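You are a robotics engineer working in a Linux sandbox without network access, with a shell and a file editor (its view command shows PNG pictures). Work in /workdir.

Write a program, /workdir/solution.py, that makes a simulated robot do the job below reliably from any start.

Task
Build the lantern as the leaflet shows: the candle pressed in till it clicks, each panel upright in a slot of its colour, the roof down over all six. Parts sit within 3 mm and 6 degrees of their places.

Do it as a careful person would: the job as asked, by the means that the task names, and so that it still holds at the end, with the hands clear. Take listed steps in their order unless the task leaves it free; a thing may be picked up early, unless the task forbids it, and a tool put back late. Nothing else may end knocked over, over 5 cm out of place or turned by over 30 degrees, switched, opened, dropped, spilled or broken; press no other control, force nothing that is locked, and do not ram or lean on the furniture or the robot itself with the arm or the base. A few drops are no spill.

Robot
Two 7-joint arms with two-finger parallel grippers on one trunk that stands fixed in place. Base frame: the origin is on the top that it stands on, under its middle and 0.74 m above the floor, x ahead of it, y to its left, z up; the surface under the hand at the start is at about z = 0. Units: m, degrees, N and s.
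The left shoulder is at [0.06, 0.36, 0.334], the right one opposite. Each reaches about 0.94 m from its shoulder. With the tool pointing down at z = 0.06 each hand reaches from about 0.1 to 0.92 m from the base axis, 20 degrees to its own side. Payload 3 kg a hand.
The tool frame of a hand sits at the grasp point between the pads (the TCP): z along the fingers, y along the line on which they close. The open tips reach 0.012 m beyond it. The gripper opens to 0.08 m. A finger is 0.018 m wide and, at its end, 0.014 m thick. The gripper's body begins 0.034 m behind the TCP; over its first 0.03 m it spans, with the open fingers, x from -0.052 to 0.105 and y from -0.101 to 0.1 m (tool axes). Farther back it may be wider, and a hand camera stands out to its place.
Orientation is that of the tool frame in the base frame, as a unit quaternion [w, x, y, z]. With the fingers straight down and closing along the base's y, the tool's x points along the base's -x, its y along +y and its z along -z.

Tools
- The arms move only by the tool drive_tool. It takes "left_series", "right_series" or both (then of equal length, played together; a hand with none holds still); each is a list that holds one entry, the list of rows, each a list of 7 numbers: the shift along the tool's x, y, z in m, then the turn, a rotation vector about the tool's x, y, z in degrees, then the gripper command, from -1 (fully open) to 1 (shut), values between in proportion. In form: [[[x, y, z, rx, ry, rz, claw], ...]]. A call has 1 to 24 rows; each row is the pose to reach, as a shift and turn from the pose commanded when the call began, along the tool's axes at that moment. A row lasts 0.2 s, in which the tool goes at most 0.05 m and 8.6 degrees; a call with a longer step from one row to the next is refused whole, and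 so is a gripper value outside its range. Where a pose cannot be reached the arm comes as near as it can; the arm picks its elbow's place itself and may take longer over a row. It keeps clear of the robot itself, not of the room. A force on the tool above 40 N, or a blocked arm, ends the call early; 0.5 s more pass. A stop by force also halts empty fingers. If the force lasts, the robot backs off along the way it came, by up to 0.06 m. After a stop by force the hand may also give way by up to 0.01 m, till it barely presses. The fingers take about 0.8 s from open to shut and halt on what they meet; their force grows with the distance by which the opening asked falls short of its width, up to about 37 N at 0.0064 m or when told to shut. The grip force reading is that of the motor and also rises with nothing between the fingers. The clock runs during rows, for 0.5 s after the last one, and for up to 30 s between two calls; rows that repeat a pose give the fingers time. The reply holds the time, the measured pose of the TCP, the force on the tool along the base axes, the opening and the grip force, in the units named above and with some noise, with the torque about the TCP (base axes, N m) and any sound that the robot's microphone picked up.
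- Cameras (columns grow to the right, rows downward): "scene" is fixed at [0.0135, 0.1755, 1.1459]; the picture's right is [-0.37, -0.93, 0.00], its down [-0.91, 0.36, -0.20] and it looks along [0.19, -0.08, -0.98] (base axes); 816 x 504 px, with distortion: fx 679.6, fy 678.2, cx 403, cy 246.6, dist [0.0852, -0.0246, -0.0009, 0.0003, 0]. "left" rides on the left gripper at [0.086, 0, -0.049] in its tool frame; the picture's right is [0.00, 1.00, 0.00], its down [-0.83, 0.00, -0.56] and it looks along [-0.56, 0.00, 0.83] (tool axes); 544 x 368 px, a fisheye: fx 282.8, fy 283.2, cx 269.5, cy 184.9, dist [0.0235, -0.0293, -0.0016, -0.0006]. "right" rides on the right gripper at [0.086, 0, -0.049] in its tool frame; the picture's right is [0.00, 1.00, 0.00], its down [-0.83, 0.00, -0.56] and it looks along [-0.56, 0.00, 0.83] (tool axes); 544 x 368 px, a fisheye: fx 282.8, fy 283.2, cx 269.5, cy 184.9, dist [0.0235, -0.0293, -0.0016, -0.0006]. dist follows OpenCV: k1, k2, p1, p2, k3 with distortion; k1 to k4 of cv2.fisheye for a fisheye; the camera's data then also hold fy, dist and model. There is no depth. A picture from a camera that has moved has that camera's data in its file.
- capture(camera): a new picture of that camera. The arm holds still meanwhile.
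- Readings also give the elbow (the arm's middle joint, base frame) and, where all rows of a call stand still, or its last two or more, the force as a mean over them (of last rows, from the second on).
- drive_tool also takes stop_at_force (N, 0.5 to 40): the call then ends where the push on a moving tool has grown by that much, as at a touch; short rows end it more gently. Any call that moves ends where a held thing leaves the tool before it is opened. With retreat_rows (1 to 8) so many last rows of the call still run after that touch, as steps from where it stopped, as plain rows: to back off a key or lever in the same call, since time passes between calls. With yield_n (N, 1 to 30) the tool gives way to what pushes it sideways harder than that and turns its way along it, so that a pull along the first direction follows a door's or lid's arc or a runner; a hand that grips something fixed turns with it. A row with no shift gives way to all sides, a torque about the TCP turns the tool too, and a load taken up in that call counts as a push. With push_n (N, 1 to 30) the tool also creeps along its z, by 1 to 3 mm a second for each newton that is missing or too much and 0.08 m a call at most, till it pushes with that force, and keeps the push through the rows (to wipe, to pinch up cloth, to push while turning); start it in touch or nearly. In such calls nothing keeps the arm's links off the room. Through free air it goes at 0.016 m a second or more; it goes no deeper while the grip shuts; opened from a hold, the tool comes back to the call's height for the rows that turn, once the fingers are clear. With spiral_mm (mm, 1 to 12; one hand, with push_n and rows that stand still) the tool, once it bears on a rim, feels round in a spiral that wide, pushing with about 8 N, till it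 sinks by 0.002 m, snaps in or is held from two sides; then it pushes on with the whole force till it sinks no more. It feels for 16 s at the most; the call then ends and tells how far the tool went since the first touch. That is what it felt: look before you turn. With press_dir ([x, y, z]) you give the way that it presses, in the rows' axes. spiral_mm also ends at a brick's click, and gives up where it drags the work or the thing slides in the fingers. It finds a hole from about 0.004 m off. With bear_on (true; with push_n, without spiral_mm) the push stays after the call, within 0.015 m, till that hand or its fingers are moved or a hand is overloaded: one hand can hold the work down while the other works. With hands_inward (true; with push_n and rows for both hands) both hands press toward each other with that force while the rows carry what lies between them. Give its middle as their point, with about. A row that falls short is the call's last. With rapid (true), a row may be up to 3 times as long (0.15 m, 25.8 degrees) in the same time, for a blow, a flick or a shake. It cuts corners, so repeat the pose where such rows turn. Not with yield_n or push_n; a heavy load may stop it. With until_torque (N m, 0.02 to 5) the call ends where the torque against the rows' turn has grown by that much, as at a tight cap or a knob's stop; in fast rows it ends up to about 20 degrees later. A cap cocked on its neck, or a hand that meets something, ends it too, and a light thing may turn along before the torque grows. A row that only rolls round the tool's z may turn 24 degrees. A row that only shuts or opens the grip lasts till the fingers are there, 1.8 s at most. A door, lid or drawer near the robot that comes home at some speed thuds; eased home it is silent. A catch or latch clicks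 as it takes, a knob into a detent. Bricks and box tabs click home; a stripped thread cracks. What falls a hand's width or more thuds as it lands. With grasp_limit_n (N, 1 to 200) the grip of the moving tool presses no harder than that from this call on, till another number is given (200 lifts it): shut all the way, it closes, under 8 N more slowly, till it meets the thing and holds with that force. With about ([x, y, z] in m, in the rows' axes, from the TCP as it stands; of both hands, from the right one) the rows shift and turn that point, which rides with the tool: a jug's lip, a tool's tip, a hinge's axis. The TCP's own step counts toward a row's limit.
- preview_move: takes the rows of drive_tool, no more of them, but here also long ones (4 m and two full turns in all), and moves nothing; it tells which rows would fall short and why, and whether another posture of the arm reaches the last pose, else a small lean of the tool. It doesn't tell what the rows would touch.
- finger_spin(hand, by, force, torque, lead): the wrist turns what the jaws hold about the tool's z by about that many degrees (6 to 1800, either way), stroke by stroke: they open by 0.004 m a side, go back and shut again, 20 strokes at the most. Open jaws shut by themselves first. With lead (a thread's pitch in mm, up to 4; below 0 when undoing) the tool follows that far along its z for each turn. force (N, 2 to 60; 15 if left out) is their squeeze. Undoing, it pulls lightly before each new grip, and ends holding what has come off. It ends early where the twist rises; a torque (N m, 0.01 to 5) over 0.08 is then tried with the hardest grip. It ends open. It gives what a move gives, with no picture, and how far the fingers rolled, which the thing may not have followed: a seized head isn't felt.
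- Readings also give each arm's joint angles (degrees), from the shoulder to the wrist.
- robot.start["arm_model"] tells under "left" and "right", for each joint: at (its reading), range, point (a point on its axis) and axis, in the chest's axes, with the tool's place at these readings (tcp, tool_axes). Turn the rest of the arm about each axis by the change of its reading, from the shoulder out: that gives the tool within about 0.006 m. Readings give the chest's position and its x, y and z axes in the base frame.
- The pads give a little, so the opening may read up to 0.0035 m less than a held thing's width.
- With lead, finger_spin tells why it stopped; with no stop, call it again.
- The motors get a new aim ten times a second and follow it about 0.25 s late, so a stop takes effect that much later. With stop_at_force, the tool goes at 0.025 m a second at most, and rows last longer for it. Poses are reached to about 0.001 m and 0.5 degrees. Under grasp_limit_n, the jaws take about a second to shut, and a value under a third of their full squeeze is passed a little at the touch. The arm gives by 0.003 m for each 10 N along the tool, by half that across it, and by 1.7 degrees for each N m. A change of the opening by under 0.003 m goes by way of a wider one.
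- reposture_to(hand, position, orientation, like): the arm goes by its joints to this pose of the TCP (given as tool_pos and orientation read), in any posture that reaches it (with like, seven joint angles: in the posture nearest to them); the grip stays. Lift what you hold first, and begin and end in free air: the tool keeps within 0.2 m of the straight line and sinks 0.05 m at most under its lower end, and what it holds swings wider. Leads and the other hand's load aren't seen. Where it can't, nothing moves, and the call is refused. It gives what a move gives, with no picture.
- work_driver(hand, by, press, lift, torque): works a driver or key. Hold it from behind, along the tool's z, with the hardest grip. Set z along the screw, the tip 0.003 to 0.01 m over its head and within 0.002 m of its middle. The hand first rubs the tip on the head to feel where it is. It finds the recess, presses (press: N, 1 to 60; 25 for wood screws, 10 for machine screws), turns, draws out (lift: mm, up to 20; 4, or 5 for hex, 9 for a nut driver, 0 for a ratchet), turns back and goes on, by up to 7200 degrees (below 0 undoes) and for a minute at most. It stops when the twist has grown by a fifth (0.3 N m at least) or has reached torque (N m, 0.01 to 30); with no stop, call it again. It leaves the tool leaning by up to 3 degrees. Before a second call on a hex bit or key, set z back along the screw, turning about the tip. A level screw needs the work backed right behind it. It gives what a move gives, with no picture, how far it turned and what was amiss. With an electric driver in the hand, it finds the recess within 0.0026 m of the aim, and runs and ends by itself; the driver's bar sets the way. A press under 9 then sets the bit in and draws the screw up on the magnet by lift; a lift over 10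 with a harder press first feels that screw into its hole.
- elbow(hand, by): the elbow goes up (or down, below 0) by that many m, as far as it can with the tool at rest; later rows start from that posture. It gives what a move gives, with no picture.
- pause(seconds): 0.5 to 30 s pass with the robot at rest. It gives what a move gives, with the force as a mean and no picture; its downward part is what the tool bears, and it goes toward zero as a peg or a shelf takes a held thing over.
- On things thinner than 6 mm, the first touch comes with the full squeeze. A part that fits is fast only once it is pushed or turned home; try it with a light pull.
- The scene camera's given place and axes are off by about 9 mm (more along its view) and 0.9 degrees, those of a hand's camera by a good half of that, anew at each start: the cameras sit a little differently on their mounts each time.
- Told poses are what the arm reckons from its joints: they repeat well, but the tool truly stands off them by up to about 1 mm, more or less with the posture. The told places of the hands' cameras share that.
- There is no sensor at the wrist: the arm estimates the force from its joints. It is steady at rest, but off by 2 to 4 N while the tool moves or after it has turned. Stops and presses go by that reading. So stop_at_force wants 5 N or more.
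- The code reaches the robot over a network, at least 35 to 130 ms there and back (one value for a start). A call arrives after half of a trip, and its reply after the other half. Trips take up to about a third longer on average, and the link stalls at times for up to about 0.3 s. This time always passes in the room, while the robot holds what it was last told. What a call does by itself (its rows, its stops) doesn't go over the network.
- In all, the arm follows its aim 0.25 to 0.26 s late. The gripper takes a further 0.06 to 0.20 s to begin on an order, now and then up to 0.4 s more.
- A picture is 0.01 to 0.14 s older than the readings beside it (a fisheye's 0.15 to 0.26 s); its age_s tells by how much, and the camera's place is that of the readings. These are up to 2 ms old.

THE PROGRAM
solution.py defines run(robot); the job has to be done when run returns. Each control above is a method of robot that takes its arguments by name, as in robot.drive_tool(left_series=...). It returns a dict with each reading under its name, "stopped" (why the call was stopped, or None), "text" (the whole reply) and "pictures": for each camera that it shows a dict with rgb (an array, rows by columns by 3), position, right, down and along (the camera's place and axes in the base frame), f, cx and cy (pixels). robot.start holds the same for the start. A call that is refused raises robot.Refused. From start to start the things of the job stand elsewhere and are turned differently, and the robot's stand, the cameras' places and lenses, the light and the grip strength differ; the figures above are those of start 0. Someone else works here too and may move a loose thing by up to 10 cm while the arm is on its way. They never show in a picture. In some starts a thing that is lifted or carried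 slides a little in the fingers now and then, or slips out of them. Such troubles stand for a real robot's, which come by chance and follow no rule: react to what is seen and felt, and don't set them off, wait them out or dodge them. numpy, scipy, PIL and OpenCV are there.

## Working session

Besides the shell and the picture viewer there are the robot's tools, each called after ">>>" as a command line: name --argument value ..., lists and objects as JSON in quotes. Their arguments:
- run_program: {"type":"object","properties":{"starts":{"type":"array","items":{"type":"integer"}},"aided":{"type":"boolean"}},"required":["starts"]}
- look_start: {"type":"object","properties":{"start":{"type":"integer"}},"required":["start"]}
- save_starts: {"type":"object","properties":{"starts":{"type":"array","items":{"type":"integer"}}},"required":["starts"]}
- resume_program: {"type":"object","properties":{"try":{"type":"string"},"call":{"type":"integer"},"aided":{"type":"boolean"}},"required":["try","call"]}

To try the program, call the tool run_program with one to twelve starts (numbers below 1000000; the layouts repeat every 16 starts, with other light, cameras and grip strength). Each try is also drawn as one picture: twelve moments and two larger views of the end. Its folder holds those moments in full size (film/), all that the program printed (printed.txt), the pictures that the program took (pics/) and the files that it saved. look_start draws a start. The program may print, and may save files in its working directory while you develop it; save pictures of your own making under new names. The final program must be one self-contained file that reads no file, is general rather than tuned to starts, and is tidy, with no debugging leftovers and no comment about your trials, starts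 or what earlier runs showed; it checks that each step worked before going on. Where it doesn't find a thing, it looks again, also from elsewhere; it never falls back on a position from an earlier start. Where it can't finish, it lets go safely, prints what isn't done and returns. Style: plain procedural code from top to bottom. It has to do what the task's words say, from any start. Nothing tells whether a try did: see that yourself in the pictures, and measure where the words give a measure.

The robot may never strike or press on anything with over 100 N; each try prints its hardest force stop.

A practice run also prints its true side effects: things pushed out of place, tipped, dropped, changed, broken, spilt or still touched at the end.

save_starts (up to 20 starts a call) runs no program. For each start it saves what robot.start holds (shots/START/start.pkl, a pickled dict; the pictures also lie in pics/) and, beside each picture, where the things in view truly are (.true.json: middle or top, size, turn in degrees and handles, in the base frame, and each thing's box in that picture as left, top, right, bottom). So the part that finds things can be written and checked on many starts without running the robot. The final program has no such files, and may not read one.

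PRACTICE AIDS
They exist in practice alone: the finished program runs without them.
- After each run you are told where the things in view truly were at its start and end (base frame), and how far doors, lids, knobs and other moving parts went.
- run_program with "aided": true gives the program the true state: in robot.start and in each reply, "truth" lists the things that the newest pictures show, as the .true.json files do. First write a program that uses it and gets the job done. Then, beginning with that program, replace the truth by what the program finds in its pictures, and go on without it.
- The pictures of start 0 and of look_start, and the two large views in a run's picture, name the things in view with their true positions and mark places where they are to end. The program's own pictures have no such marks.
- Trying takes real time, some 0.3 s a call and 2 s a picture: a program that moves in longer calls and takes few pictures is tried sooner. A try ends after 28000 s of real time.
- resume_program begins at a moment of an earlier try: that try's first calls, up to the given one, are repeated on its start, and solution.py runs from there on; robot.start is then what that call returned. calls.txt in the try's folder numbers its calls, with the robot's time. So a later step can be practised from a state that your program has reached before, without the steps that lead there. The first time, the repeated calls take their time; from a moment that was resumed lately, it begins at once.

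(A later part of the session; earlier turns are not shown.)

View /workdir/view/a.png

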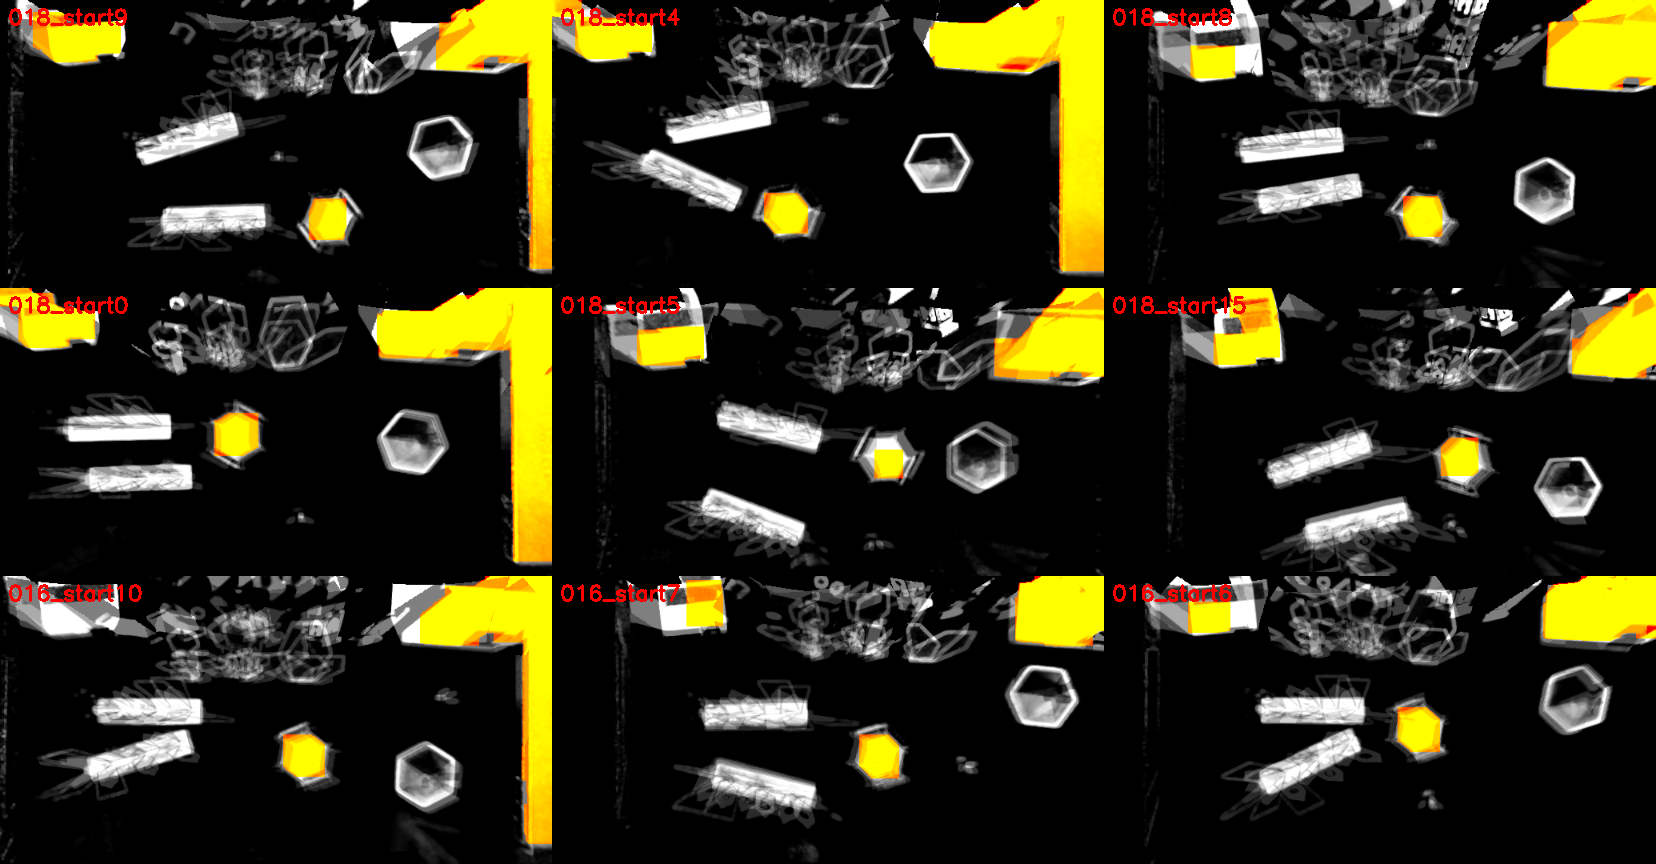

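```bash
cd /workdir; wc -l src/*.py; cat src/a_head.py src/b_see.py
```

```text
  155 src/a_head.py
  232 src/b_see.py
  182 src/c_plan.py
  100 src/d_move.py
  144 src/e_find.py
  371 src/f_job.py
 1184 total
"""Builds the lantern: presses the candle in, stands the six panels in their slots and puts the roof on.

Everything is found with the two hand cameras, by laying models of the parts over the pictures.
Poses are 4 x 4 matrices in the base frame; lengths are in m, angles in degrees.
"""
import cv2
import numpy as np
from scipy.optimize import least_squares
from scipy.sparse.csgraph import shortest_path
from scipy.spatial import ConvexHull
from scipy.spatial.transform import Rotation

HANDS = ('left', 'right')
OTHER = {'left': 'right', 'right': 'left'}
SIDE = {'left': 1, 'right': -1}
COLOURS = ('green', 'pink', 'orange')
ARMS = {}    # per hand: its model, joint angles, commanded pose, opening and load
MOUNT = {}   # per hand: how far its camera sits off the told place
THINGS = []  # what is known to be on the table


class Trouble(Exception):
    """A step did not work."""


# ---------------------------------------------------------------- poses

def frame(position=(0, 0, 0), rotation=np.eye(3)):
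    pose = np.eye(4)
    pose[:3, :3], pose[:3, 3] = rotation, position
    return pose


def shift(x=0.0, y=0.0, z=0.0):
    return frame((x, y, z))


def turn(axes, degrees):
    return frame(rotation=Rotation.from_euler(axes, degrees, degrees=True).as_matrix())


def nudge(step):
    return frame(step[:3], Rotation.from_rotvec(step[3:]).as_matrix())


def inverse(pose):
    return np.linalg.inv(pose)


def apply(pose, points):
    return np.asarray(points) @ pose[:3, :3].T + pose[:3, 3]


def distance(a, b):
    return np.linalg.norm(a[:3, 3] - b[:3, 3])


def angle(a, b):
    return np.degrees(Rotation.from_matrix(a[:3, :3].T @ b[:3, :3]).magnitude())


def yaw_of(pose):
    return np.degrees(np.arctan2(pose[1, 0], pose[0, 0]))


def downward(yaw, tilt=0.0):
    """The tool pointing down. At yaw 0 its camera is on the robot's side; at tilt 34 that looks straight down."""
    return turn('z', yaw) @ turn('y', 180 + tilt)


# ---------------------------------------------------------------- shapes

def solid(corners, colour=None, spacing=0.003):
    """A convex body: its faces, and points along its edges with the two faces that meet there."""
    corners = np.array(corners, float)
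    hull = ConvexHull(corners)
    normals, edges = hull.equations[:, :3], []
    for face, (simplex, neighbours) in enumerate(zip(hull.simplices, hull.neighbors)):
        for k, neighbour in enumerate(neighbours):
            if neighbour > face and normals[face] @ normals[neighbour] < 0.9999:
                a, b = corners[np.delete(simplex, k)]
                length = np.linalg.norm(b - a)
                for t in np.linspace(0, 1, max(3 if colour in COLOURS else 1, int(length / spacing)) + 2)[1:-1]:
                    edges.append([a + t * (b - a), (b - a) / length, normals[face], normals[neighbour]])
    return dict(colour=colour, corners=corners, planes=np.unique(hull.equations.round(7), axis=0), edges=np.array(edges))


def ring(radius, z, sides, phase=0.0):
    angles = (np.arange(sides) + phase) * 2 * np.pi / sides
    return [[radius * np.cos(a), radius * np.sin(a), z] for a in angles]


def hexagon(apothem, z):
    return ring(apothem / np.cos(np.pi / 6), z, 6)


def box(low, high, colour=None, spacing=0.003):
    return solid([[x, y, z] for x in (low[0], high[0]) for y in (low[1], high[1]) for z in (low[2], high[2])], colour, spacing)


def post(x, y, radius, top):
    return solid(apply(shift(x, y), ring(radius, -0.1, 16) + ring(radius, top, 16)), spacing=1)


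# Each part's frame lies in the middle of its underside. A panel goes by the name of its colour.
RIM_PROFILE = [(0.0658, 0.006), (0.0658, 0.023), (0.0558, 0.023), (0.0542, 0.02), (0.0542, 0.006)]
SHAPES = {
    'base': [solid([hexagon(a, z)[j % 6] for a, z in RIM_PROFILE for j in (k, k + 1)], COLOURS[k % 3]) for k in range(6)]
    + [solid(hexagon(0.0502, 0) + hexagon(0.0502, 0.02) + hexagon(0.0486, 0.023))],
    'candle': [solid(ring(0.019, 0, 32) + ring(0.019, 0.019, 32), 'white', 0.005),
               solid(ring(0.002, 0.019, 12) + ring(0.005, 0.025, 12) + [[0, 0, 0.039]])],
    'roof': [solid(hexagon(0.069, 0.0105) + hexagon(0.012, 0.039), 'yellow'),
             solid(ring(0.011, 0.036, 24) + ring(0.011, 0.058, 24) + [[0, 0, 0.068]], 'red', 0.004)],
    'holder': [box((-0.125, -0.028, 0), (0.125, 0.028, 0.006), 'wood', 0.006),
               box((-0.125, -0.0122, 0.006), (0.125, 0.0122, 0.023), 'wood', 0.006)],
    'leaflet': [solid([[x, y, z] for y in (-0.21, 0.21) for x, z in ((0, 0), (0.134, 0.265), (0.14, 0.265), (0.19, 0))], 'white', 0.015)],
    **{colour: [box((-0.027, -0.00175, 0), (0.027, 0.00175, 0.115), colour)] for colour in COLOURS}}
FINGER = [solid([[s * x, y, z] for s in (-1, 1) for x, y, z in
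                 ((0.01, 0, 0.013), (0.01, 0.015, 0.013), (0.012, 0, -0.012), (0.012, 0.018, -0.008))], spacing=1),
          solid([[s * 0.013, y, z] for s in (-1, 1) for y, z in ((0.003, -0.01), (0.021, -0.001), (0.046, -0.032), (0.003, -0.04))], spacing=1)]
FLOOR = 0.006
SLOTS = [turn('z', 30 + 60 * k) @ shift(0.0522, 0, FLOOR) @ turn('z', 90) for k in range(6)]
MAST = [post(0, 0, 0.055, 0.085), post(0, 0, 0.02, 1.3), box((-0.11, -0.035, 0), (0.09, 0.035, 0.12), spacing=1)]
TRUNK = [post(0.06, -0.36, 0.104, 0.25), post(0.06, 0.36, 0.104, 0.25), box((-0.2, -0.47, 0), (0.003, 0.47, 0.2), spacing=1)]
FIXTURES = MAST + TRUNK + [box((0.64, -2, -1), (2, 2, 2), spacing=9)]


def add_thing(kind, pose, shape=None):
    shape = shape or SHAPES[kind]
    hull = solid(np.vstack([part['corners'] for part in shape]), spacing=0.02 if kind in SHAPES else 0.05)
    THINGS.append(dict(kind=kind, pose=pose, shape=shape, hull=hull, seat=None))
    return THINGS[-1]


def things(*kinds):
    return [thing for thing in THINGS if thing['kind'] in kinds]


def all_but(*left_out):
    return [thing for thing in THINGS if not any(thing is other for other in left_out)]


def is_upright(thing):
    return thing['pose'][2, 2] > 0.98


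def gap_to(thing, points):
    """How far outside a thing's hull the nearest of the points lies."""
    planes = thing['hull']['planes'] @ inverse(thing['pose'])
    return (np.asarray(points) @ planes[:, :3].T + planes[:, 3]).max(-1).min()


def gap_between(one, other):
    return min(gap_to(a, apply(b['pose'], b['hull']['edges'][:, 0])) for a, b in ((one, other), (other, one)))


# ---------------------------------------------------------------- seeing

# Hue, half width of the hue band, least and most saturation.
PAINT = {'pink': (328, 22, 0.38, 1.05), 'green': (135, 35, 0.33, 1.05), 'orange': (26, 11, 0.66, 1.05),
         'yellow': (43, 9, 0.42, 1.05), 'red': (0, 12, 0.5, 1.05), 'wood': (33, 12, 0.22, 0.62)}
# How far a fit may move a part along three axes, and about them in radians.
ON_TABLE = np.array([0.05, 0.05, 1e-5, 1e-5, 1e-5, 1.0])


def balanced(rgb):
    """The picture with its colour cast and exposure taken out, so that the table is a middle grey."""
    image = cv2.GaussianBlur(np.asarray(rgb, np.float32), (0, 0), 0.6)
    pixels = image[::4, ::4].reshape(-1, 3)
    pixels = pixels[(pixels.min(1) > 45) & (pixels.max(1) < 235)]
    gain = np.ones(3, np.float32)
    for spread in (0.3, 0.15, 0.1):
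        tinted = pixels * gain
        grey = tinted[np.ptp(tinted, axis=1) < spread * tinted.max(1)]
        if len(grey) > 100:
            gain *= 128 / np.percentile(grey.mean(1), 40) / np.median(grey / grey.mean(1, keepdims=True), axis=0)
            pixels = pixels[np.ptp(tinted, axis=1) < 0.5 * tinted.max(1)]
    return image * gain


def make_view(hand, picture, tool, opening):
    axes = Rotation.from_matrix(np.array([picture[k] for k in ('right', 'down', 'along')]).T).as_matrix()
    fingers = [(FINGER, tool @ turn('z', side) @ shift(y=opening / 2)) for side in (0, 180)]
    return dict(picture, hand=hand, told=frame(picture['position'], axes), image=balanced(picture['rgb']), fingers=fingers)


def eye(view):
    return view['told'] @ nudge(MOUNT[view['hand']])


def lens(view, points):
    """The pixels of points that are given in the fisheye camera's own axes."""
    k, off_axis = view['dist'], np.hypot(points[..., 0], points[..., 1]) + 1e-9
    theta = np.arctan2(off_axis, points[..., 2])
    square = np.minimum(theta, 1.2) ** 2
    scale = theta * (1 + square * (k[0] + square * (k[1] + square * (k[2] + square * k[3])))) / off_axis
    return points[..., :2] * scale[..., None] * [view['f'], view['fy']] + [view['cx'], view['cy']]


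def project(view, points):
    return lens(view, apply(inverse(eye(view)), points))


def sample(image, pixels):
    pixels = np.ascontiguousarray(pixels, np.float32)
    return cv2.remap(image, pixels[..., 0], pixels[..., 1], cv2.INTER_LINEAR)


def in_picture(view, pixels):
    size = np.array(view['image'].shape[1::-1])
    inside = ((pixels > 3) & (pixels < size - 4)).all(-1)
    return inside & (np.linalg.norm(pixels - [view['cx'], view['cy']], axis=-1) < 1.02 * view['f'])


def ramp(x):
    return np.clip(0.5 + x, 0, 1)


def likeness(rgb, colour):
    """How much, from 0 to 1, each pixel looks like a colour."""
    hsv = cv2.cvtColor(np.asarray(rgb, np.float32).reshape(1, -1, 3), cv2.COLOR_RGB2HSV).reshape(rgb.shape)
    hue, saturation, value = hsv[..., 0], hsv[..., 1], hsv[..., 2]
    if colour == 'white':
        return ramp((0.3 - saturation) / 0.1) * ramp((value - 70) / 20)
    if colour == 'bright':
        return ramp((0.3 - saturation) / 0.1) * ramp((value - 165) / 30)
    middle, width, least, most = PAINT[colour]
    off = np.abs((hue - middle + 180) % 360 - 180)
    return ramp((width - off) / 6) * ramp((saturation - least) / 0.1) * ramp((most - saturation) / 0.1) * ramp((value - 35) / 20)


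def hidden(points, origin, bodies):
    """Which points lie behind one of the bodies (shape, pose) as seen from the origin."""
    behind = np.zeros(len(points), bool)
    for shape, pose in bodies:
        local, source = apply(inverse(pose), points), apply(inverse(pose), origin)
        for part in shape:
            normals, offsets = part['planes'][:, :3], part['planes'][:, 3] + 0.0003
            a, b = local @ normals.T + offsets, source @ normals.T + offsets
            crossing = a / np.where(a == b, 1e-12, a - b)
            enter = np.where(a > 0, np.where(b > 0, 2, crossing), 0).max(1)
            behind |= enter < np.where((a <= 0) & (b > 0), crossing, 1).min(1)
    return behind


def outline(view, shape, pose, others):
    """The visible points on the outlines of a shape's coloured bodies, their pixels, outward normals there and colours."""
    to_camera = inverse(eye(view)) @ pose
    painted = [part for part in shape if part['colour']]
    points, along, left, right = np.vstack([part['edges'] for part in painted]).transpose(1, 0, 2)
    colours = np.concatenate([[part['colour']] * len(part['edges']) for part in painted])
    rays = inverse(to_camera)[:3, 3] - points
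    pixels, ahead, aside = (lens(view, apply(to_camera, points + 1e-4 * step)) for step in (0, along, left + right))
    normals = (ahead - pixels)[:, ::-1] * [1, -1]
    normals *= (np.sign(((aside - pixels) * normals).sum(1)) / (np.linalg.norm(normals, axis=1) + 1e-12))[:, None]
    seen = (((rays * left).sum(1) > 0) != ((rays * right).sum(1) > 0)) & in_picture(view, pixels)
    seen[seen] = ~hidden(apply(pose, points[seen]), eye(view)[:3, 3], [(shape, pose), *others, *view['fingers']])
    return points[seen], pixels[seen], normals[seen], colours[seen]


def find_edges(view, pixels, normals, colours, reach):
    """How many pixels along each normal the picture shows an edge of that colour, and whether it shows one."""
    steps = np.arange(-reach - 2, reach + 2.01, 0.5)
    lines = pixels[:, None] + steps[None, :, None] * normals[:, None]
    rgb = sum(sample(view['image'], lines + k * normals[:, None, ::-1] * [1, -1]) for k in (-1, 0, 1)) / 3
    like = np.zeros(rgb.shape[:2])
    for colour in set(colours):
        like[colours == colour] = likeness(rgb[colours == colour], colour)
    darker_outside = rgb[:, :-8].sum(2) > rgb[:, 8:].sum(2)
    match = like[:, :-8] * np.where((colours == 'white')[:, None], darker_outside, 1.1 - like[:, 8:])
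    steps, slope = steps[4:-4], np.linalg.norm(rgb[:, 5:-3] - rgb[:, 3:-5], axis=2)
    peak = np.pad((slope[:, 1:-1] >= slope[:, :-2]) & (slope[:, 1:-1] > slope[:, 2:]), ((0, 0), (1, 1)))
    best = (peak * match * np.minimum(slope, 25) * np.exp(-(steps / reach) ** 2)).argmax(1).clip(1, len(steps) - 2)
    rows = np.arange(len(best))
    before, top, after = (slope[rows, best + k] for k in (-1, 0, 1))
    found = peak[rows, best] & (match[rows, best] > 0.3) & (top > 6)
    return steps[best] + 0.25 * (before - after) / np.minimum(before - 2 * top + after, -1e-6), found


def fit(views, shape, pose, others=(), freedom=ON_TABLE, pivot=None, reaches=(8, 5, 3, 2, 2), calibrate=None):
    """Moves a shape till its outline lies on the pictures' edges; with calibrate, that hand's camera moves too.

    It moves along the pivot's axes, else its own. Returns its pose and, per view, the share of the outline that met an edge."""
    pivot = pose if pivot is None else pivot
    moved = lambda state: pivot @ nudge(state[:6]) @ inverse(pivot) @ pose
    spread = np.r_[freedom, [0.005] * 3 + [0.01] * 3] if calibrate else freedom
    state = np.r_[np.zeros(6), MOUNT[calibrate]] if calibrate else np.zeros(6)
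    others = [(thing['shape'], thing['pose']) for thing in others]

    def misfits(state, matches):
        mounts = {**MOUNT, calibrate: state[6:]}
        return [((lens(view, apply(inverse(view['told'] @ nudge(mounts[view['hand']])) @ moved(state), points)) - pixels)
                 * normals).sum(1) for view, (points, pixels, normals) in zip(views, matches)]

    for reach in reaches:
        matches, totals = [], []
        for view in views:
            points, pixels, normals, colours = outline(view, shape, moved(state), others)
            offsets, found = find_edges(view, pixels, normals, colours, reach) if len(points) else np.zeros((2, 0), bool)
            matches.append((points[found], (pixels + offsets[:, None] * normals)[found], normals[found]))
            totals.append(max(len(points), 15))
        error = np.concatenate(misfits(state, matches))
        slopes = np.stack([(np.concatenate(misfits(state + 1e-5 * e, matches)) - error) / 1e-5 for e in np.eye(len(state))], 1)
        step = np.zeros(len(state))
        for scale in np.geomspace(reach, max(0.5, reach / 5), 5):
            weighted = slopes.T / (1 + ((error + slopes @ step) / scale) ** 2) ** 2
            step = -np.linalg.solve(weighted @ slopes + np.diag(spread ** -2.0), weighted @ error + state / spread ** 2)
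        state = state + step
        if calibrate:
            MOUNT[calibrate] = state[6:]
    return moved(state), np.array([(np.abs(e) < 1.2).sum() for e in misfits(state, matches)]) / totals


# ---------------------------------------------------------------- searching the table

CELL = 0.002
TABLE = (0.0, 0.72, -0.74, 0.64)


def marks(points, colour, weight):
    return [(*point, colour, weight / len(points)) for point in points]


def grid(xs, ys, zs):
    return [[x, y, z] for x in xs for y in ys for z in zs]


# Points of each part that show a colour, or with a weight below 0 must not show it; then the turns to try.
MARKS = {
    'base': (sum((marks(apply(turn('z', 30 + 60 * k), grid([0.06], (-0.022, 0, 0.022), [0.023])), COLOURS[k % 3], 1 / 6) for k in range(6)), []),
             range(0, 180, 6)),
    'roof': (marks(ring(0.035, 0.028, 6) + ring(0.07, 0.014, 6), 'yellow', 0.75) + marks([[0, 0, 0.058]], 'red', 0.25)
             + marks(ring(0.079, 0.014, 6, 0.5), 'yellow', -0.6), range(0, 60, 6)),
    'candle': (marks(ring(0.013, 0.019, 8), 'bright', 0.75) + marks([[0, 0, 0.028]], 'yellow', 0.25)
               + marks(ring(0.036, 0.008, 10), 'bright', -1), [0]),
    'holder': (marks(grid(np.linspace(-0.115, 0.115, 8), (-0.02, 0.02), [0.008]), 'wood', 1)
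               + marks(grid(np.linspace(-0.11, 0.11, 5), (-0.045, 0.045), [0.008]) + grid((-0.14, 0.14), (-0.015, 0.015), [0.008]), 'wood', -1),
               range(0, 180, 3)),
    'leaflet': (marks([[0.506 * z, y, z] for z in (0.008, 0.058, 0.114) for y in np.linspace(-0.204, 0.204, 9)], 'bright', 1)
                + marks(grid([-0.014], np.linspace(-0.2, 0.2, 9), [0.008]) + grid([0.005], (-0.225, 0.225), [0.008]) * 3, 'bright', -1),
                range(-30, 31, 2)),
    **{colour: (marks(grid((-0.02, -0.007, 0.007, 0.02), [0], [0.114]) + grid((-0.024, 0.024), [0], (0.04, 0.058, 0.08, 0.1)), colour, 1)
                + marks(grid((-0.038, 0.038), [0], (0.08, 0.114)) + grid((-0.015, 0.015), [0], [0.135]), colour, -0.6), range(0, 180, 9))
       for colour in COLOURS}}


def from_above(views, colour, z, area):
    """A map of the area at one height: how much each cell has the colour, as a mean over the views that show it."""
    x, y = np.meshgrid(np.arange(*area[:2], CELL), np.arange(*area[2:], CELL), indexing='ij')
    total, count = np.zeros((2, *x.shape), np.float32)
    for view in views:
        if (z, area) not in view:
            pixels = project(view, np.stack([x, y, np.full_like(x, z)], -1))
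            view[z, area] = pixels.astype(np.float32), in_picture(view, pixels) & ~on_fingers(view, pixels)
        pixels, shown = view[z, area]
        total += shown * cv2.dilate(sample(likeness(view['image'], colour), pixels), np.ones((3, 3), np.uint8))
        count += shown
    return total / np.maximum(count, 1)


def on_fingers(view, pixels):
    mask = np.zeros(view['image'].shape[:2], np.uint8)
    for shape, pose in view['fingers']:
        for part in shape:
            cv2.fillConvexPoly(mask, cv2.convexHull(project(view, apply(pose, part['corners'])).astype(np.int32)), 1)
    return sample(mask, pixels) > 0


def search(views, kind, area, count):
    """The poses in the area at which the views show most of a part's marks, best first, each with its score."""
    points, yaws = MARKS[kind]
    border = round(0.26 / CELL)
    maps = {key: np.pad(from_above(views, *key, area), border) for key in {(colour, z) for _, _, z, colour, _ in points}}
    rows, columns = np.array(next(iter(maps.values())).shape) - 2 * border
    scores = np.zeros((len(yaws), rows, columns), np.float32)
    for score, yaw in zip(scores, yaws):
        cells = np.round(apply(turn('z', yaw), [point[:3] for point in points]) / CELL).astype(int) + border
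        for (i, j, _), (_, _, z, colour, weight) in zip(cells, points):
            score += weight * maps[colour, z][i:i + rows, j:j + columns]
        score[:] = cv2.GaussianBlur(score, (0, 0), 1)
    found = []
    for _ in range(count):
        k, i, j = np.unravel_index(scores.argmax(), scores.shape)
        found.append((shift(area[0] + i * CELL, area[2] + j * CELL) @ turn('z', yaws[k]), scores[k, i, j]))
        scores[:, max(i - 20, 0):i + 21, max(j - 20, 0):j + 21] = -1
    return found
```

```bash
cd /workdir; cat src/c_plan.py src/d_move.py
```

```text
# ---------------------------------------------------------------- planning the arms' postures

# Balls (x, y, z, radius) that fill the hand, in the tool frame.
HAND_BALLS = np.array([[x, y, -0.052, 0.018] for x in (-0.014, 0.014) for y in np.linspace(-0.086, 0.086, 9)]
                      + [[0, y, -0.085, 0.032] for y in np.linspace(-0.075, 0.075, 5)]
                      + [[0.088, 0, -0.058, 0.025], [0.055, 0, -0.075, 0.025], [-0.036, 0, -0.06, 0.019]]
                      + [[0, 0, z, 0.05] for z in (-0.135, -0.19, -0.24)])
LOAD_BALLS = {'candle': [[0, 0, 0.012, 0.022]],
              'roof': [[*point, 0.022] for point in ring(0.058, 0.012, 12)] + [[0, 0, 0.03, 0.04]],
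              **{colour: [[x, 0, z, 0.016] for x in (-0.014, 0.014) for z in (0.012, 0.04, 0.068, 0.096)] for colour in COLOURS}}


def forward(hand, joints):
    """The tool's poses and the joints' points and axes, for rows of joint angles."""
    model, joints = ARMS[hand]['model'], np.atleast_2d(joints)
    points, axes = np.zeros((2, len(joints), 7, 3))
    pose = np.tile(np.eye(4), (len(joints), 1, 1))
    for j, (point, axis) in enumerate(zip(model['points'], model['axes'])):
        rotation = pose[:, :3, :3]
        points[:, j], axes[:, j] = rotation @ point + pose[:, :3, 3], rotation @ axis
        by, cross = np.radians(joints[:, j] - model['at'][j])[:, None, None], np.cross(np.eye(3), axis)
        pose[:, :3, :3] = rotation @ (np.eye(3) + np.sin(by) * cross + (1 - np.cos(by)) * (cross @ cross))
        pose[:, :3, 3] = points[:, j] - pose[:, :3, :3] @ point
    return pose @ model['tool'], points, axes


def cramp(hand, joints):
    """Per joint, from 0 to 1, how near it is to its upper limit, and from 0 to -1 to its lower one."""
    low, high = ARMS[hand]['model']['range'].T
    return (1 - (high - joints) / [20, 15, 20, 14, 20, 15, 20]).clip(0) - (1 - (joints - low) / [20, 15, 20, 45, 20, 25, 20]).clip(0)


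def solve(hand, goals, joints, rounds, ease=0.0):
    """Joint angles near the given ones that bring the tool to the goals, and which of them do; with ease, they shun their limits."""
    low, high = ARMS[hand]['model']['range'].T + [[2.5], [-2.5]]
    for k in range(rounds):
        poses, points, axes = forward(hand, joints)
        twist = Rotation.from_matrix(goals[..., :3, :3] @ poses[:, :3, :3].transpose(0, 2, 1)).as_rotvec()
        error = np.hstack([goals[..., :3, 3] - poses[:, :3, 3], 0.3 * twist])[..., None]
        effect = np.concatenate([np.cross(axes, poses[:, None, :3, 3] - points), 0.3 * axes], 2)
        drift = -np.radians(ease * (k < rounds - 5) * cramp(hand, joints))[..., None]
        for _ in range(2):
            jacobian = effect.transpose(0, 2, 1)
            step = np.degrees(drift + effect @ np.linalg.solve(jacobian @ effect + 1e-4 * np.eye(6), error - jacobian @ drift))[..., 0]
            movable = ~((joints <= low) & (step < 0) | (joints >= high) & (step > 0))[..., None]
            effect, drift = effect * movable, drift * movable
        joints = np.clip(joints + step * 20 / np.abs(step).max(1, keepdims=True).clip(20), low, high)
    return joints, np.linalg.norm(error[..., 0], axis=1) < 5e-4


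def balls(hand, joints, opening, load=None):
    """Centres and radii of balls that fill the arm, from the shoulder out, then the hand and its load."""
    poses, points, axes = forward(hand, joints)
    shoulder, upper, elbow, wrist = points[:, 1], points[:, 2], points[:, 3], points[:, 4]
    fore = axes[:, 4] * ((elbow - wrist) * axes[:, 4]).sum(1, keepdims=True)
    inward = -SIDE[hand] * axes[:, 5]
    arm = [(shoulder - [0, 0, z], 0.065) for z in (0.1, 0.17)] + [(shoulder + s * axes[:, 1], 0.065) for s in (-0.06, 0, 0.06)]
    arm += [(shoulder + t * (upper - shoulder), 0.065) for t in (0.3, 0.55, 0.8)] + [(elbow + s * axes[:, 3], 0.065) for s in (-0.05, 0.05)]
    arm += [(wrist + t * fore, 0.062) for t in (0.8, 0.6)] + [(wrist + t * fore + 0.08 * inward, 0.04) for t in (0.45, 0.3, 0.15)]
    arm += [(wrist + s * inward, 0.052) for s in (-0.005, 0.075)]
    local = [HAND_BALLS] + [[[0, s * (opening / 2 + 0.006), 0.002, 0.01], [0, s * (opening / 2 + 0.01), -0.02, 0.014]] for s in (-1, 1)]
    if load:
        filling = np.array(LOAD_BALLS[load['kind']])
        local.append(np.column_stack([apply(load['in_hand'], filling[:, :3]), filling[:, 3]]))
    local = np.vstack(local)
    centres = local[:, :3] @ poses[:, :3, :3].transpose(0, 2, 1) + poses[:, None, :3, 3]
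    return np.hstack([np.stack([centre for centre, _ in arm], 1), centres]), np.r_[[radius for _, radius in arm], local[:, 3]]


def clearance(hand, joints, obstacles, opening, load=None, other_joints=None, floor=-0.01):
    """The least gap between the arm and the table, the obstacles and the rest of the robot, per row of joint angles."""
    centres, radii = balls(hand, joints, opening, load)
    other = ARMS[OTHER[hand]]
    theirs, their_radii = balls(OTHER[hand], other['joints'] if other_joints is None else other_joints, other['opening'])
    gaps = np.where(np.arange(len(radii)) < 5, np.inf, centres[..., 2] - floor)
    for part, pose in [(part, np.eye(4)) for part in FIXTURES] + [(thing['hull'], thing['pose']) for thing in obstacles]:
        planes = part['planes'] @ inverse(pose)
        gaps[:, 5:] = np.minimum(gaps[:, 5:], (centres[:, 5:] @ planes[:, :3].T + planes[:, 3]).max(2))
    for centre, radius in zip(theirs[0], their_radii):
        if radius > 0.02:
            gaps = np.minimum(gaps, np.linalg.norm(centres - centre, axis=2) - radius - 0.012)
    for k in range(6):
        gaps[:, 12:] = np.minimum(gaps[:, 12:], np.linalg.norm(centres[:, 12:] - centres[:, k, None], axis=2) - radii[k] - 0.01)
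    return (gaps - radii).min(1)


def parked(hand, busy):
    """Joint angles that swing an idle arm outward, its shoulder turned so as to leave most room at the busy point."""
    swung = lambda facing: np.array([facing, -25, -72 - 0.82 * facing, 133 - 0.36 * facing, 0, 65 + 0.35 * facing, -45])
    joints, (x, y) = ARMS[hand]['joints'], busy[:2] - ARMS[hand]['model']['points'][1, :2]
    if np.hypot(x, y) < 0.34:
        return swung(np.clip(25 * round(np.degrees(np.arctan2(-SIDE[hand] * y, x)) / 25), -25, 50))
    return joints if np.abs(joints - swung(joints[0])).max() < 10 else swung(0)


def first_guesses(hand, goals):
    """Postures to start the search from: the arm facing each goal, with the elbow more or less to either side."""
    towards = goals[:, :2, 3] - ARMS[hand]['model']['points'][1, :2]
    facing = -SIDE[hand] * np.degrees(np.arctan2(towards[:, 1], towards[:, 0]))
    elbows = [[-0.8 * s, 15 + 0.8 * abs(s), s, 125, -s, 60, -45] for s in (0, -25, 25, -50, 50, -75, 75)]
    elbows += [[-s, -30, s, 150, 0.6 * s, 50, -45] for s in (-35, 35, -70, 70)]
    guesses = (np.array(elbows) + facing[:, None, None] * np.eye(7)[0]).reshape(-1, 7)
    poses, _, axes = forward(hand, guesses)
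    have, want = poses[:, :3, 1], np.repeat(goals[:, :3, 1], len(elbows), 0)
    guesses[:, 6] += np.degrees(np.arctan2((np.cross(have, want) * axes[:, 6]).sum(1), (have * want).sum(1)))
    return guesses


def postures(hand, chains, obstacles, opening, load=None, other_joints=None):
    """For each chain of tool poses the strain of its best posture (inf if there is none), and that posture at its first pose.

    A load counts at the first pose only, since the later ones bring it into touch."""
    chains = np.array(chains)
    other_joints = parked(OTHER[hand], chains[0, -1, :3, 3]) if other_joints is None else other_joints
    joints = first_guesses(hand, chains[:, 0])
    tries = len(joints) // len(chains)
    strain, alive = np.zeros(len(joints)), np.arange(len(joints))
    for k in range(chains.shape[1]):
        joints, reached = solve(hand, chains[alive // tries, k], joints, 10 if k else 28, ease=0 if k else 8)
        if k == 0:
            first = joints
            for shunned in ARMS[hand]['shunned']:
                reached &= np.abs(joints - shunned).max(1) > 8
        gap = clearance(hand, joints, obstacles, opening, None if k else load, other_joints)
        cost = 6 * (cramp(hand, joints) ** 2).sum(1) + ((joints[:, [2, 4]] / 70) ** 2).sum(1) + 5 * (1 - gap / 0.02).clip(0) ** 2
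        strain[alive] = np.where(reached & (gap > 0.002), np.maximum(strain[alive], cost), np.inf)
        joints, alive = joints[np.isfinite(strain[alive])], alive[np.isfinite(strain[alive])]
        if not len(alive):
            break
    strain += np.abs(first - ARMS[hand]['joints']).sum(1) / 600
    best = strain.reshape(-1, tries).argmin(1) + tries * np.arange(len(chains))
    return strain[best], first[best]


def route(hand, goal):
    """Postures that lead from the present one to the goal, with free room along the straight ways between them."""
    arm = ARMS[hand]
    ends = np.array([arm['joints'], goal])
    weights = np.array([1, 1, 1, 1, 0.7, 0.7, 0.4])
    gaps = lambda joints: clearance(hand, joints, all_but(arm['load']), arm['opening'], arm['load'], floor=0.09)
    end_gaps = gaps(ends)

    def free(a, b):
        way = np.linspace(a, b, 3 + int(np.abs((b - a) * weights).max() / 1.5))
        from_ends = np.abs((way[:, None] - ends) * weights).max(2)
        return (gaps(way) > np.minimum(0.02, (end_gaps - 0.004 + from_ends * 0.001).min(1))).all()

    if free(*ends):
        return [goal]
    between = np.linspace(*ends, 5)
    nodes = [solve(hand, shift(x, 0, z) @ forward(hand, between)[0], between, 20)[0] for x in (0, -0.08) for z in (0.05, 0.12, 0.2)]
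    nodes += [between - [0, back, 0, -back / 3, 0, 0, 0] for back in (20, 40, 60)]
    nodes += [np.linspace(*ends, 100) + np.random.default_rng(0).normal(0, 22, (100, 7))]
    nodes = np.clip(np.vstack(nodes), *(arm['model']['range'].T + [[8], [-8]]))
    nodes = np.vstack([ends, nodes[gaps(nodes) > 0.025][:70]])
    length = np.linalg.norm((nodes[:, None] - nodes) * weights, axis=2) + 20
    a, b = np.triu_indices(len(nodes), 1)
    tight = gaps((nodes[a] + nodes[b]) / 2) < np.minimum(0.02, end_gaps.min())
    length[a[tight], b[tight]] = length[b[tight], a[tight]] = np.inf
    for _ in range(150):
        before = shortest_path(length, indices=1, return_predecessors=True)[1]
        if before[0] < 0:
            break
        path = [0]
        while path[-1] != 1:
            path.append(before[path[-1]])
        blocked = [(a, b) for a, b in zip(path, path[1:]) if not free(nodes[a], nodes[b])]
        if not blocked:
            return nodes[path[1:]]
        for a, b in blocked:
            length[a, b] = length[b, a] = np.inf
    raise Trouble('there is no free way for the %s arm' % hand)


def load_model(hand, start):
    told, chest = start['arm_model'][hand], frame(start['chest position'], np.array(start['chest axes']).T)
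    axes = np.array(told['axis']) @ chest[:3, :3].T
    return dict(at=np.array(told['at']), range=np.array(told['range'], float), points=apply(chest, told['point']),
                axes=axes / np.linalg.norm(axes, axis=1, keepdims=True),
                tool=chest @ frame(told['tcp'], Rotation.from_matrix(np.array(told['tool_axes']).T).as_matrix()))


# ---------------------------------------------------------------- moving

def take_readings(reply):
    for hand, arm in ARMS.items():
        w, x, y, z = reply[hand + '_orientation']
        arm.update(pose=frame(reply[hand + '_tool_pos'], Rotation.from_quat([x, y, z, w]).as_matrix()),
                   joints=np.array(reply[hand + '_joint angles']), opening=reply[hand + '_opening'])


def command(robot, hand, goal, control, arguments):
    """Makes one call that moves a hand to a goal. Returns its reply, which also tells whether the hand arrived."""
    arm = ARMS[hand]
    try:
        reply = control(**arguments)
    except robot.Refused as refusal:
        raise Trouble('the %s arm refused to move: %s' % (hand, refusal))
    take_readings(reply)
    load = arm['load']
    if load:
        load['pose'] = arm['pose'] @ load['in_hand']
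        if arm['opening'] < load['width'] / 2:
            arm['load'] = None
            raise Trouble('%s slipped out of the fingers' % name_of(load['kind']))
    return dict(reply, arrived=not reply['stopped'] and distance(arm['pose'], goal) < 0.005 and angle(arm['pose'], goal) < 2.5)


def follow(robot, hand, poses, **options):
    """Moves a hand through the poses, one a row."""
    arm = ARMS[hand]
    steps = [inverse(arm['pose']) @ pose for pose in poses]
    rows = [[*step[:3, 3].tolist(), *Rotation.from_matrix(step[:3, :3]).as_rotvec(degrees=True).tolist(), arm['claw']] for step in steps]
    return command(robot, hand, poses[-1], robot.drive_tool, {hand + '_series': [rows], **options})


def drive(robot, hand, goal, step, rest=1, **options):
    """Moves a hand straight towards a goal, at most step m a row."""
    start = ARMS[hand]['pose']
    relative = inverse(start) @ goal
    whole = np.r_[relative[:3, 3], Rotation.from_matrix(relative[:3, :3]).as_rotvec()]
    count = min(int(max(distance(start, goal) / step, angle(start, goal) / 7)) + 1, 24 - rest)
    return follow(robot, hand, [start @ nudge(whole * min(k / count, 1)) for k in range(1, count + rest + 1)], **options)


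def glide(robot, hand, goal, step=0.035, **options):
    reply = drive(robot, hand, goal, step, **options)
    if not reply['arrived']:
        raise Trouble('the %s hand did not get through (%s)' % (hand, reply['stopped'] or 'out of reach'))


def set_fingers(robot, hand, opening):
    arm = ARMS[hand]
    if arm['claw'] != 1 - opening / 0.04:
        arm['claw'] = 1 - opening / 0.04
        drive(robot, hand, arm['pose'], 1, rest=0)


def travel(robot, hand, joints):
    """Takes an arm to a posture, by a free way and in legs that are short enough to be followed closely."""
    arm = ARMS[hand]
    for node in route(hand, joints):
        legs = int(np.abs((node - arm['joints']) / [60, 60, 60, 60, 100, 100, 180]).max()) + 1
        for stop in np.linspace(arm['joints'], node, legs + 1)[1:]:
            pose = forward(hand, stop)[0][0]
            x, y, z, w = Rotation.from_matrix(pose[:3, :3]).as_quat().tolist()
            reply = command(robot, hand, pose, robot.reposture_to,
                            dict(hand=hand, position=pose[:3, 3].tolist(), orientation=[w, x, y, z], like=stop.tolist()))
            if not reply['arrived']:
                raise Trouble('the %s arm was stopped on its way (%s)' % (hand, reply['stopped']))


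def reach(robot, hand, chains, obstacles, extra_strain=0.0):
    """Parks the other arm and takes this one to the start of the chain of poses that it follows best. Returns which that is."""
    arm, idle = ARMS[hand], ARMS[OTHER[hand]]
    aside = parked(OTHER[hand], chains[0][-1][:3, 3])
    if np.abs(idle['joints'] - aside).max() > 10:
        try:
            travel(robot, OTHER[hand], aside)
        except Trouble as trouble:
            print(trouble)
    for _ in range(4):
        strain, joints = postures(hand, chains, obstacles, arm['opening'], arm['load'], idle['joints'])
        best, load = np.argmin(strain + extra_strain), arm['load']
        if not np.isfinite(strain[best]):
            break
        try:
            travel(robot, hand, joints[best])
            return best
        except Trouble as trouble:
            if arm['load'] is not load:
                raise
            print(trouble)
            arm['shunned'].append(joints[best])
    raise Trouble('the %s hand cannot get where it is needed' % hand)


def look(robot, hand):
    arm = ARMS[hand]
    return make_view(hand, robot.capture(camera=hand)['pictures'][hand], arm['pose'], arm['opening'])
```

```bash
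cd /workdir; cat src/e_find.py
```

```text
# ---------------------------------------------------------------- finding the things

CAMERA = shift(0.086, 0, -0.049) @ turn('y', -34.2)
# Where the survey's tool goes, as x, y and tilt for the left hand; the right one mirrors it.
SURVEYS = [[(0.4, 0.44, 36), (0.4, 0.1, 36), (0.25, 0.07, 15)], [(0.36, 0.54, 30), (0.38, 0.22, 36), (0.3, -0.04, 25)]]
# How many there are of each kind, and the least score at which one counts as found.
WANTED = {'leaflet': (1, 0.35), 'base': (1, 0.45), 'roof': (1, 0.55), 'holder': (2, 0.45), 'candle': (1, 0.4),
          **{colour: (2, 0.35) for colour in COLOURS}}
LEANING = np.array([0.01, 0.01, 2e-4, 0.02, 0.005, 0.15])
WIDE = (14, 9, 5, 3, 2, 2)


def name_of(kind):
    return 'the %s panel' % kind if kind in COLOURS else 'the ' + kind


def unknown_ground(height):
    """Stands in for what has not been found yet."""
    return add_thing('unknown', np.eye(4), [box((0, -0.7, -1), (0.72, 0.62, height), spacing=9)])


def overview(robot, round_number):
    views = []
    for side in HANDS:
        hand = OTHER[side] if ARMS[side]['load'] else side
        set_fingers(robot, hand, 0.08)
        for x, y, tilt in SURVEYS[round_number % len(SURVEYS)]:
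            turns = [0, 25, -25, 50, -50, 90, -90]
            chains = [[shift(x, SIDE[side] * y, 0.36) @ downward(yaw, tilt)] for yaw in turns]
            reach(robot, hand, chains, THINGS, np.abs(turns) / 15)
            views.append(look(robot, hand))
    return views


def is_held(thing):
    return any(arm['load'] is thing for arm in ARMS.values())


def freedom_of(kind):
    return LEANING if kind in COLOURS else ON_TABLE * [1, 1, 1, 1, 1, 1e-5 if kind == 'candle' else 1]


def move_thing(thing, pose):
    """Notes a thing's new pose. What is built into the base goes with it."""
    thing['pose'] = pose
    if thing['kind'] == 'base':
        for part in THINGS:
            if part['seat'] is not None:
                part['pose'] = pose @ part['seat']


def find_cartons(views):
    """Notes whatever large brown things stand about, as blocks to keep clear of."""
    brown = (from_above(views, 'wood', 0.008, TABLE) > 0.5).astype(np.uint8)
    brown = cv2.morphologyEx(cv2.morphologyEx(brown, cv2.MORPH_CLOSE, np.ones((9, 9))), cv2.MORPH_OPEN, np.ones((36, 36)))
    for contour in cv2.findContours(brown, cv2.RETR_EXTERNAL, cv2.CHAIN_APPROX_SIMPLE)[0]:
        corners = cv2.boxPoints(cv2.minAreaRect(contour))[:, ::-1] * CELL + TABLE[::2]
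        if all(gap_to(thing, [[*corners.mean(0), 0.01]]) > 0.02 for thing in things('base', 'roof', 'holder')):
            add_thing('carton', np.eye(4), [solid([[x, y, z] for x, y in corners for z in (0, 0.16)], spacing=9)])


def find_things(views):
    """Finds everything anew that is not built in yet. Returns the kinds that are missing."""
    former = things('base')
    THINGS[:] = [thing for thing in THINGS if thing['seat'] is not None or is_held(thing)]
    missing = []
    for kind, (count, least) in WANTED.items():
        for pose, score in search(views, kind, TABLE, 8):
            in_the_way = things('leaflet', kind) if kind in COLOURS + ('candle',) else things('leaflet', 'base', kind)
            clear = all(gap_to(thing, apply(pose, grid((-0.01, 0.01), [0], [0.012]))) > 0.015 for thing in in_the_way)
            if score > least and clear and len(things(kind)) < count and pose[0, 3] > 0.03:
                if kind == 'base' and former and angle(pose, former[0]['pose']) > 90:
                    pose = pose @ turn('z', 180)
                move_thing(add_thing(kind, pose), pose @ shift(z=FLOOR * (kind in COLOURS)))
        missing += [kind] * (count - len(things(kind)))
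    find_cartons(views)
    return missing


def refine(views):
    for thing in things('base', 'roof', 'candle', 'holder', *COLOURS):
        if thing['seat'] is None and not is_held(thing):
            others = [other for other in all_but(thing) if other['kind'] != 'carton']
            move_thing(thing, fit(views, thing['shape'], thing['pose'], others, freedom_of(thing['kind']))[0])


def aimed_at(point, span, yaw, tilt):
    """The tool pose at which the camera looks at a point from that far off."""
    return frame(point) @ downward(yaw, tilt) @ turn('y', -34.2) @ shift(z=-span) @ inverse(CAMERA)


def look_around(robot, hand, point, stations):
    """Pictures of a point from different sides, one for each station: a distance and the tilts to choose from."""
    views, used = [], []
    for span, tilts in stations:
        options = [(yaw, tilt) for yaw in range(0, 360, 30) for tilt in tilts]
        nearness = [sum(6 * max(0, 1 - angle(turn('z', yaw), turn('z', other)) / 110) for other in used) for yaw, _ in options]
        used.append(options[reach(robot, hand, [[aimed_at(point, span, *option)] for option in options], THINGS, np.array(nearness))][0])
        views.append(look(robot, hand))
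    return views


def calibrate(robot, hand, far_views):
    """Measures how a hand's camera sits on its mount, from pictures of the base."""
    base = things('base')[0]
    views = look_around(robot, hand, apply(base['pose'], [0, 0, 0.02]), [(0.24, (15, 30)), (0.17, (0, 15, -15)), (0.2, (0, 15, 30, -15))])
    views += [view for view in far_views if view['hand'] == hand]
    pose, shares = fit(views, base['shape'], base['pose'], all_but(base), reaches=(20, 14, 10, 7, 5, 3, 2, 2), calibrate=hand)
    if shares[:3].min() < 0.4:
        MOUNT[hand] = np.zeros(6)
        raise Trouble('the base did not look as expected')
    move_thing(base, pose)


def survey(robot, first_round):
    """Looks over the table, if need be again from elsewhere, till every part is found."""
    views = []
    for round_number in (first_round, first_round + 1):
        ground = unknown_ground(0.27)
        try:
            views += overview(robot, round_number)
        finally:
            THINGS[:] = all_but(ground)
        missing = find_things(views)
        if not missing:
            break
    if 'base' in missing or 'leaflet' in missing:
        raise Trouble('the base or the leaflet is not to be seen')
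    for hand in HANDS[::-1]:
        if not MOUNT[hand].any():
            calibrate(robot, hand, views)
    refine(views)


def locate(view, thing, with_panels=False):
    """Measures a thing's pose from close by, if need be helped by the panels that stand in it. It must be about where it was last seen."""
    panels = [panel for panel in things(*COLOURS) if with_panels and panel['seat'] is not None]
    shape = thing['shape'] + [solid(apply(panel['seat'], panel['shape'][0]['corners']), panel['kind']) for panel in panels]
    pose, (share,) = fit([view], shape, thing['pose'], all_but(thing, *panels), freedom_of(thing['kind']), reaches=WIDE)
    if share < 0.35:
        raise Trouble('%s is not where it was' % name_of(thing['kind']))
    move_thing(thing, pose)
```

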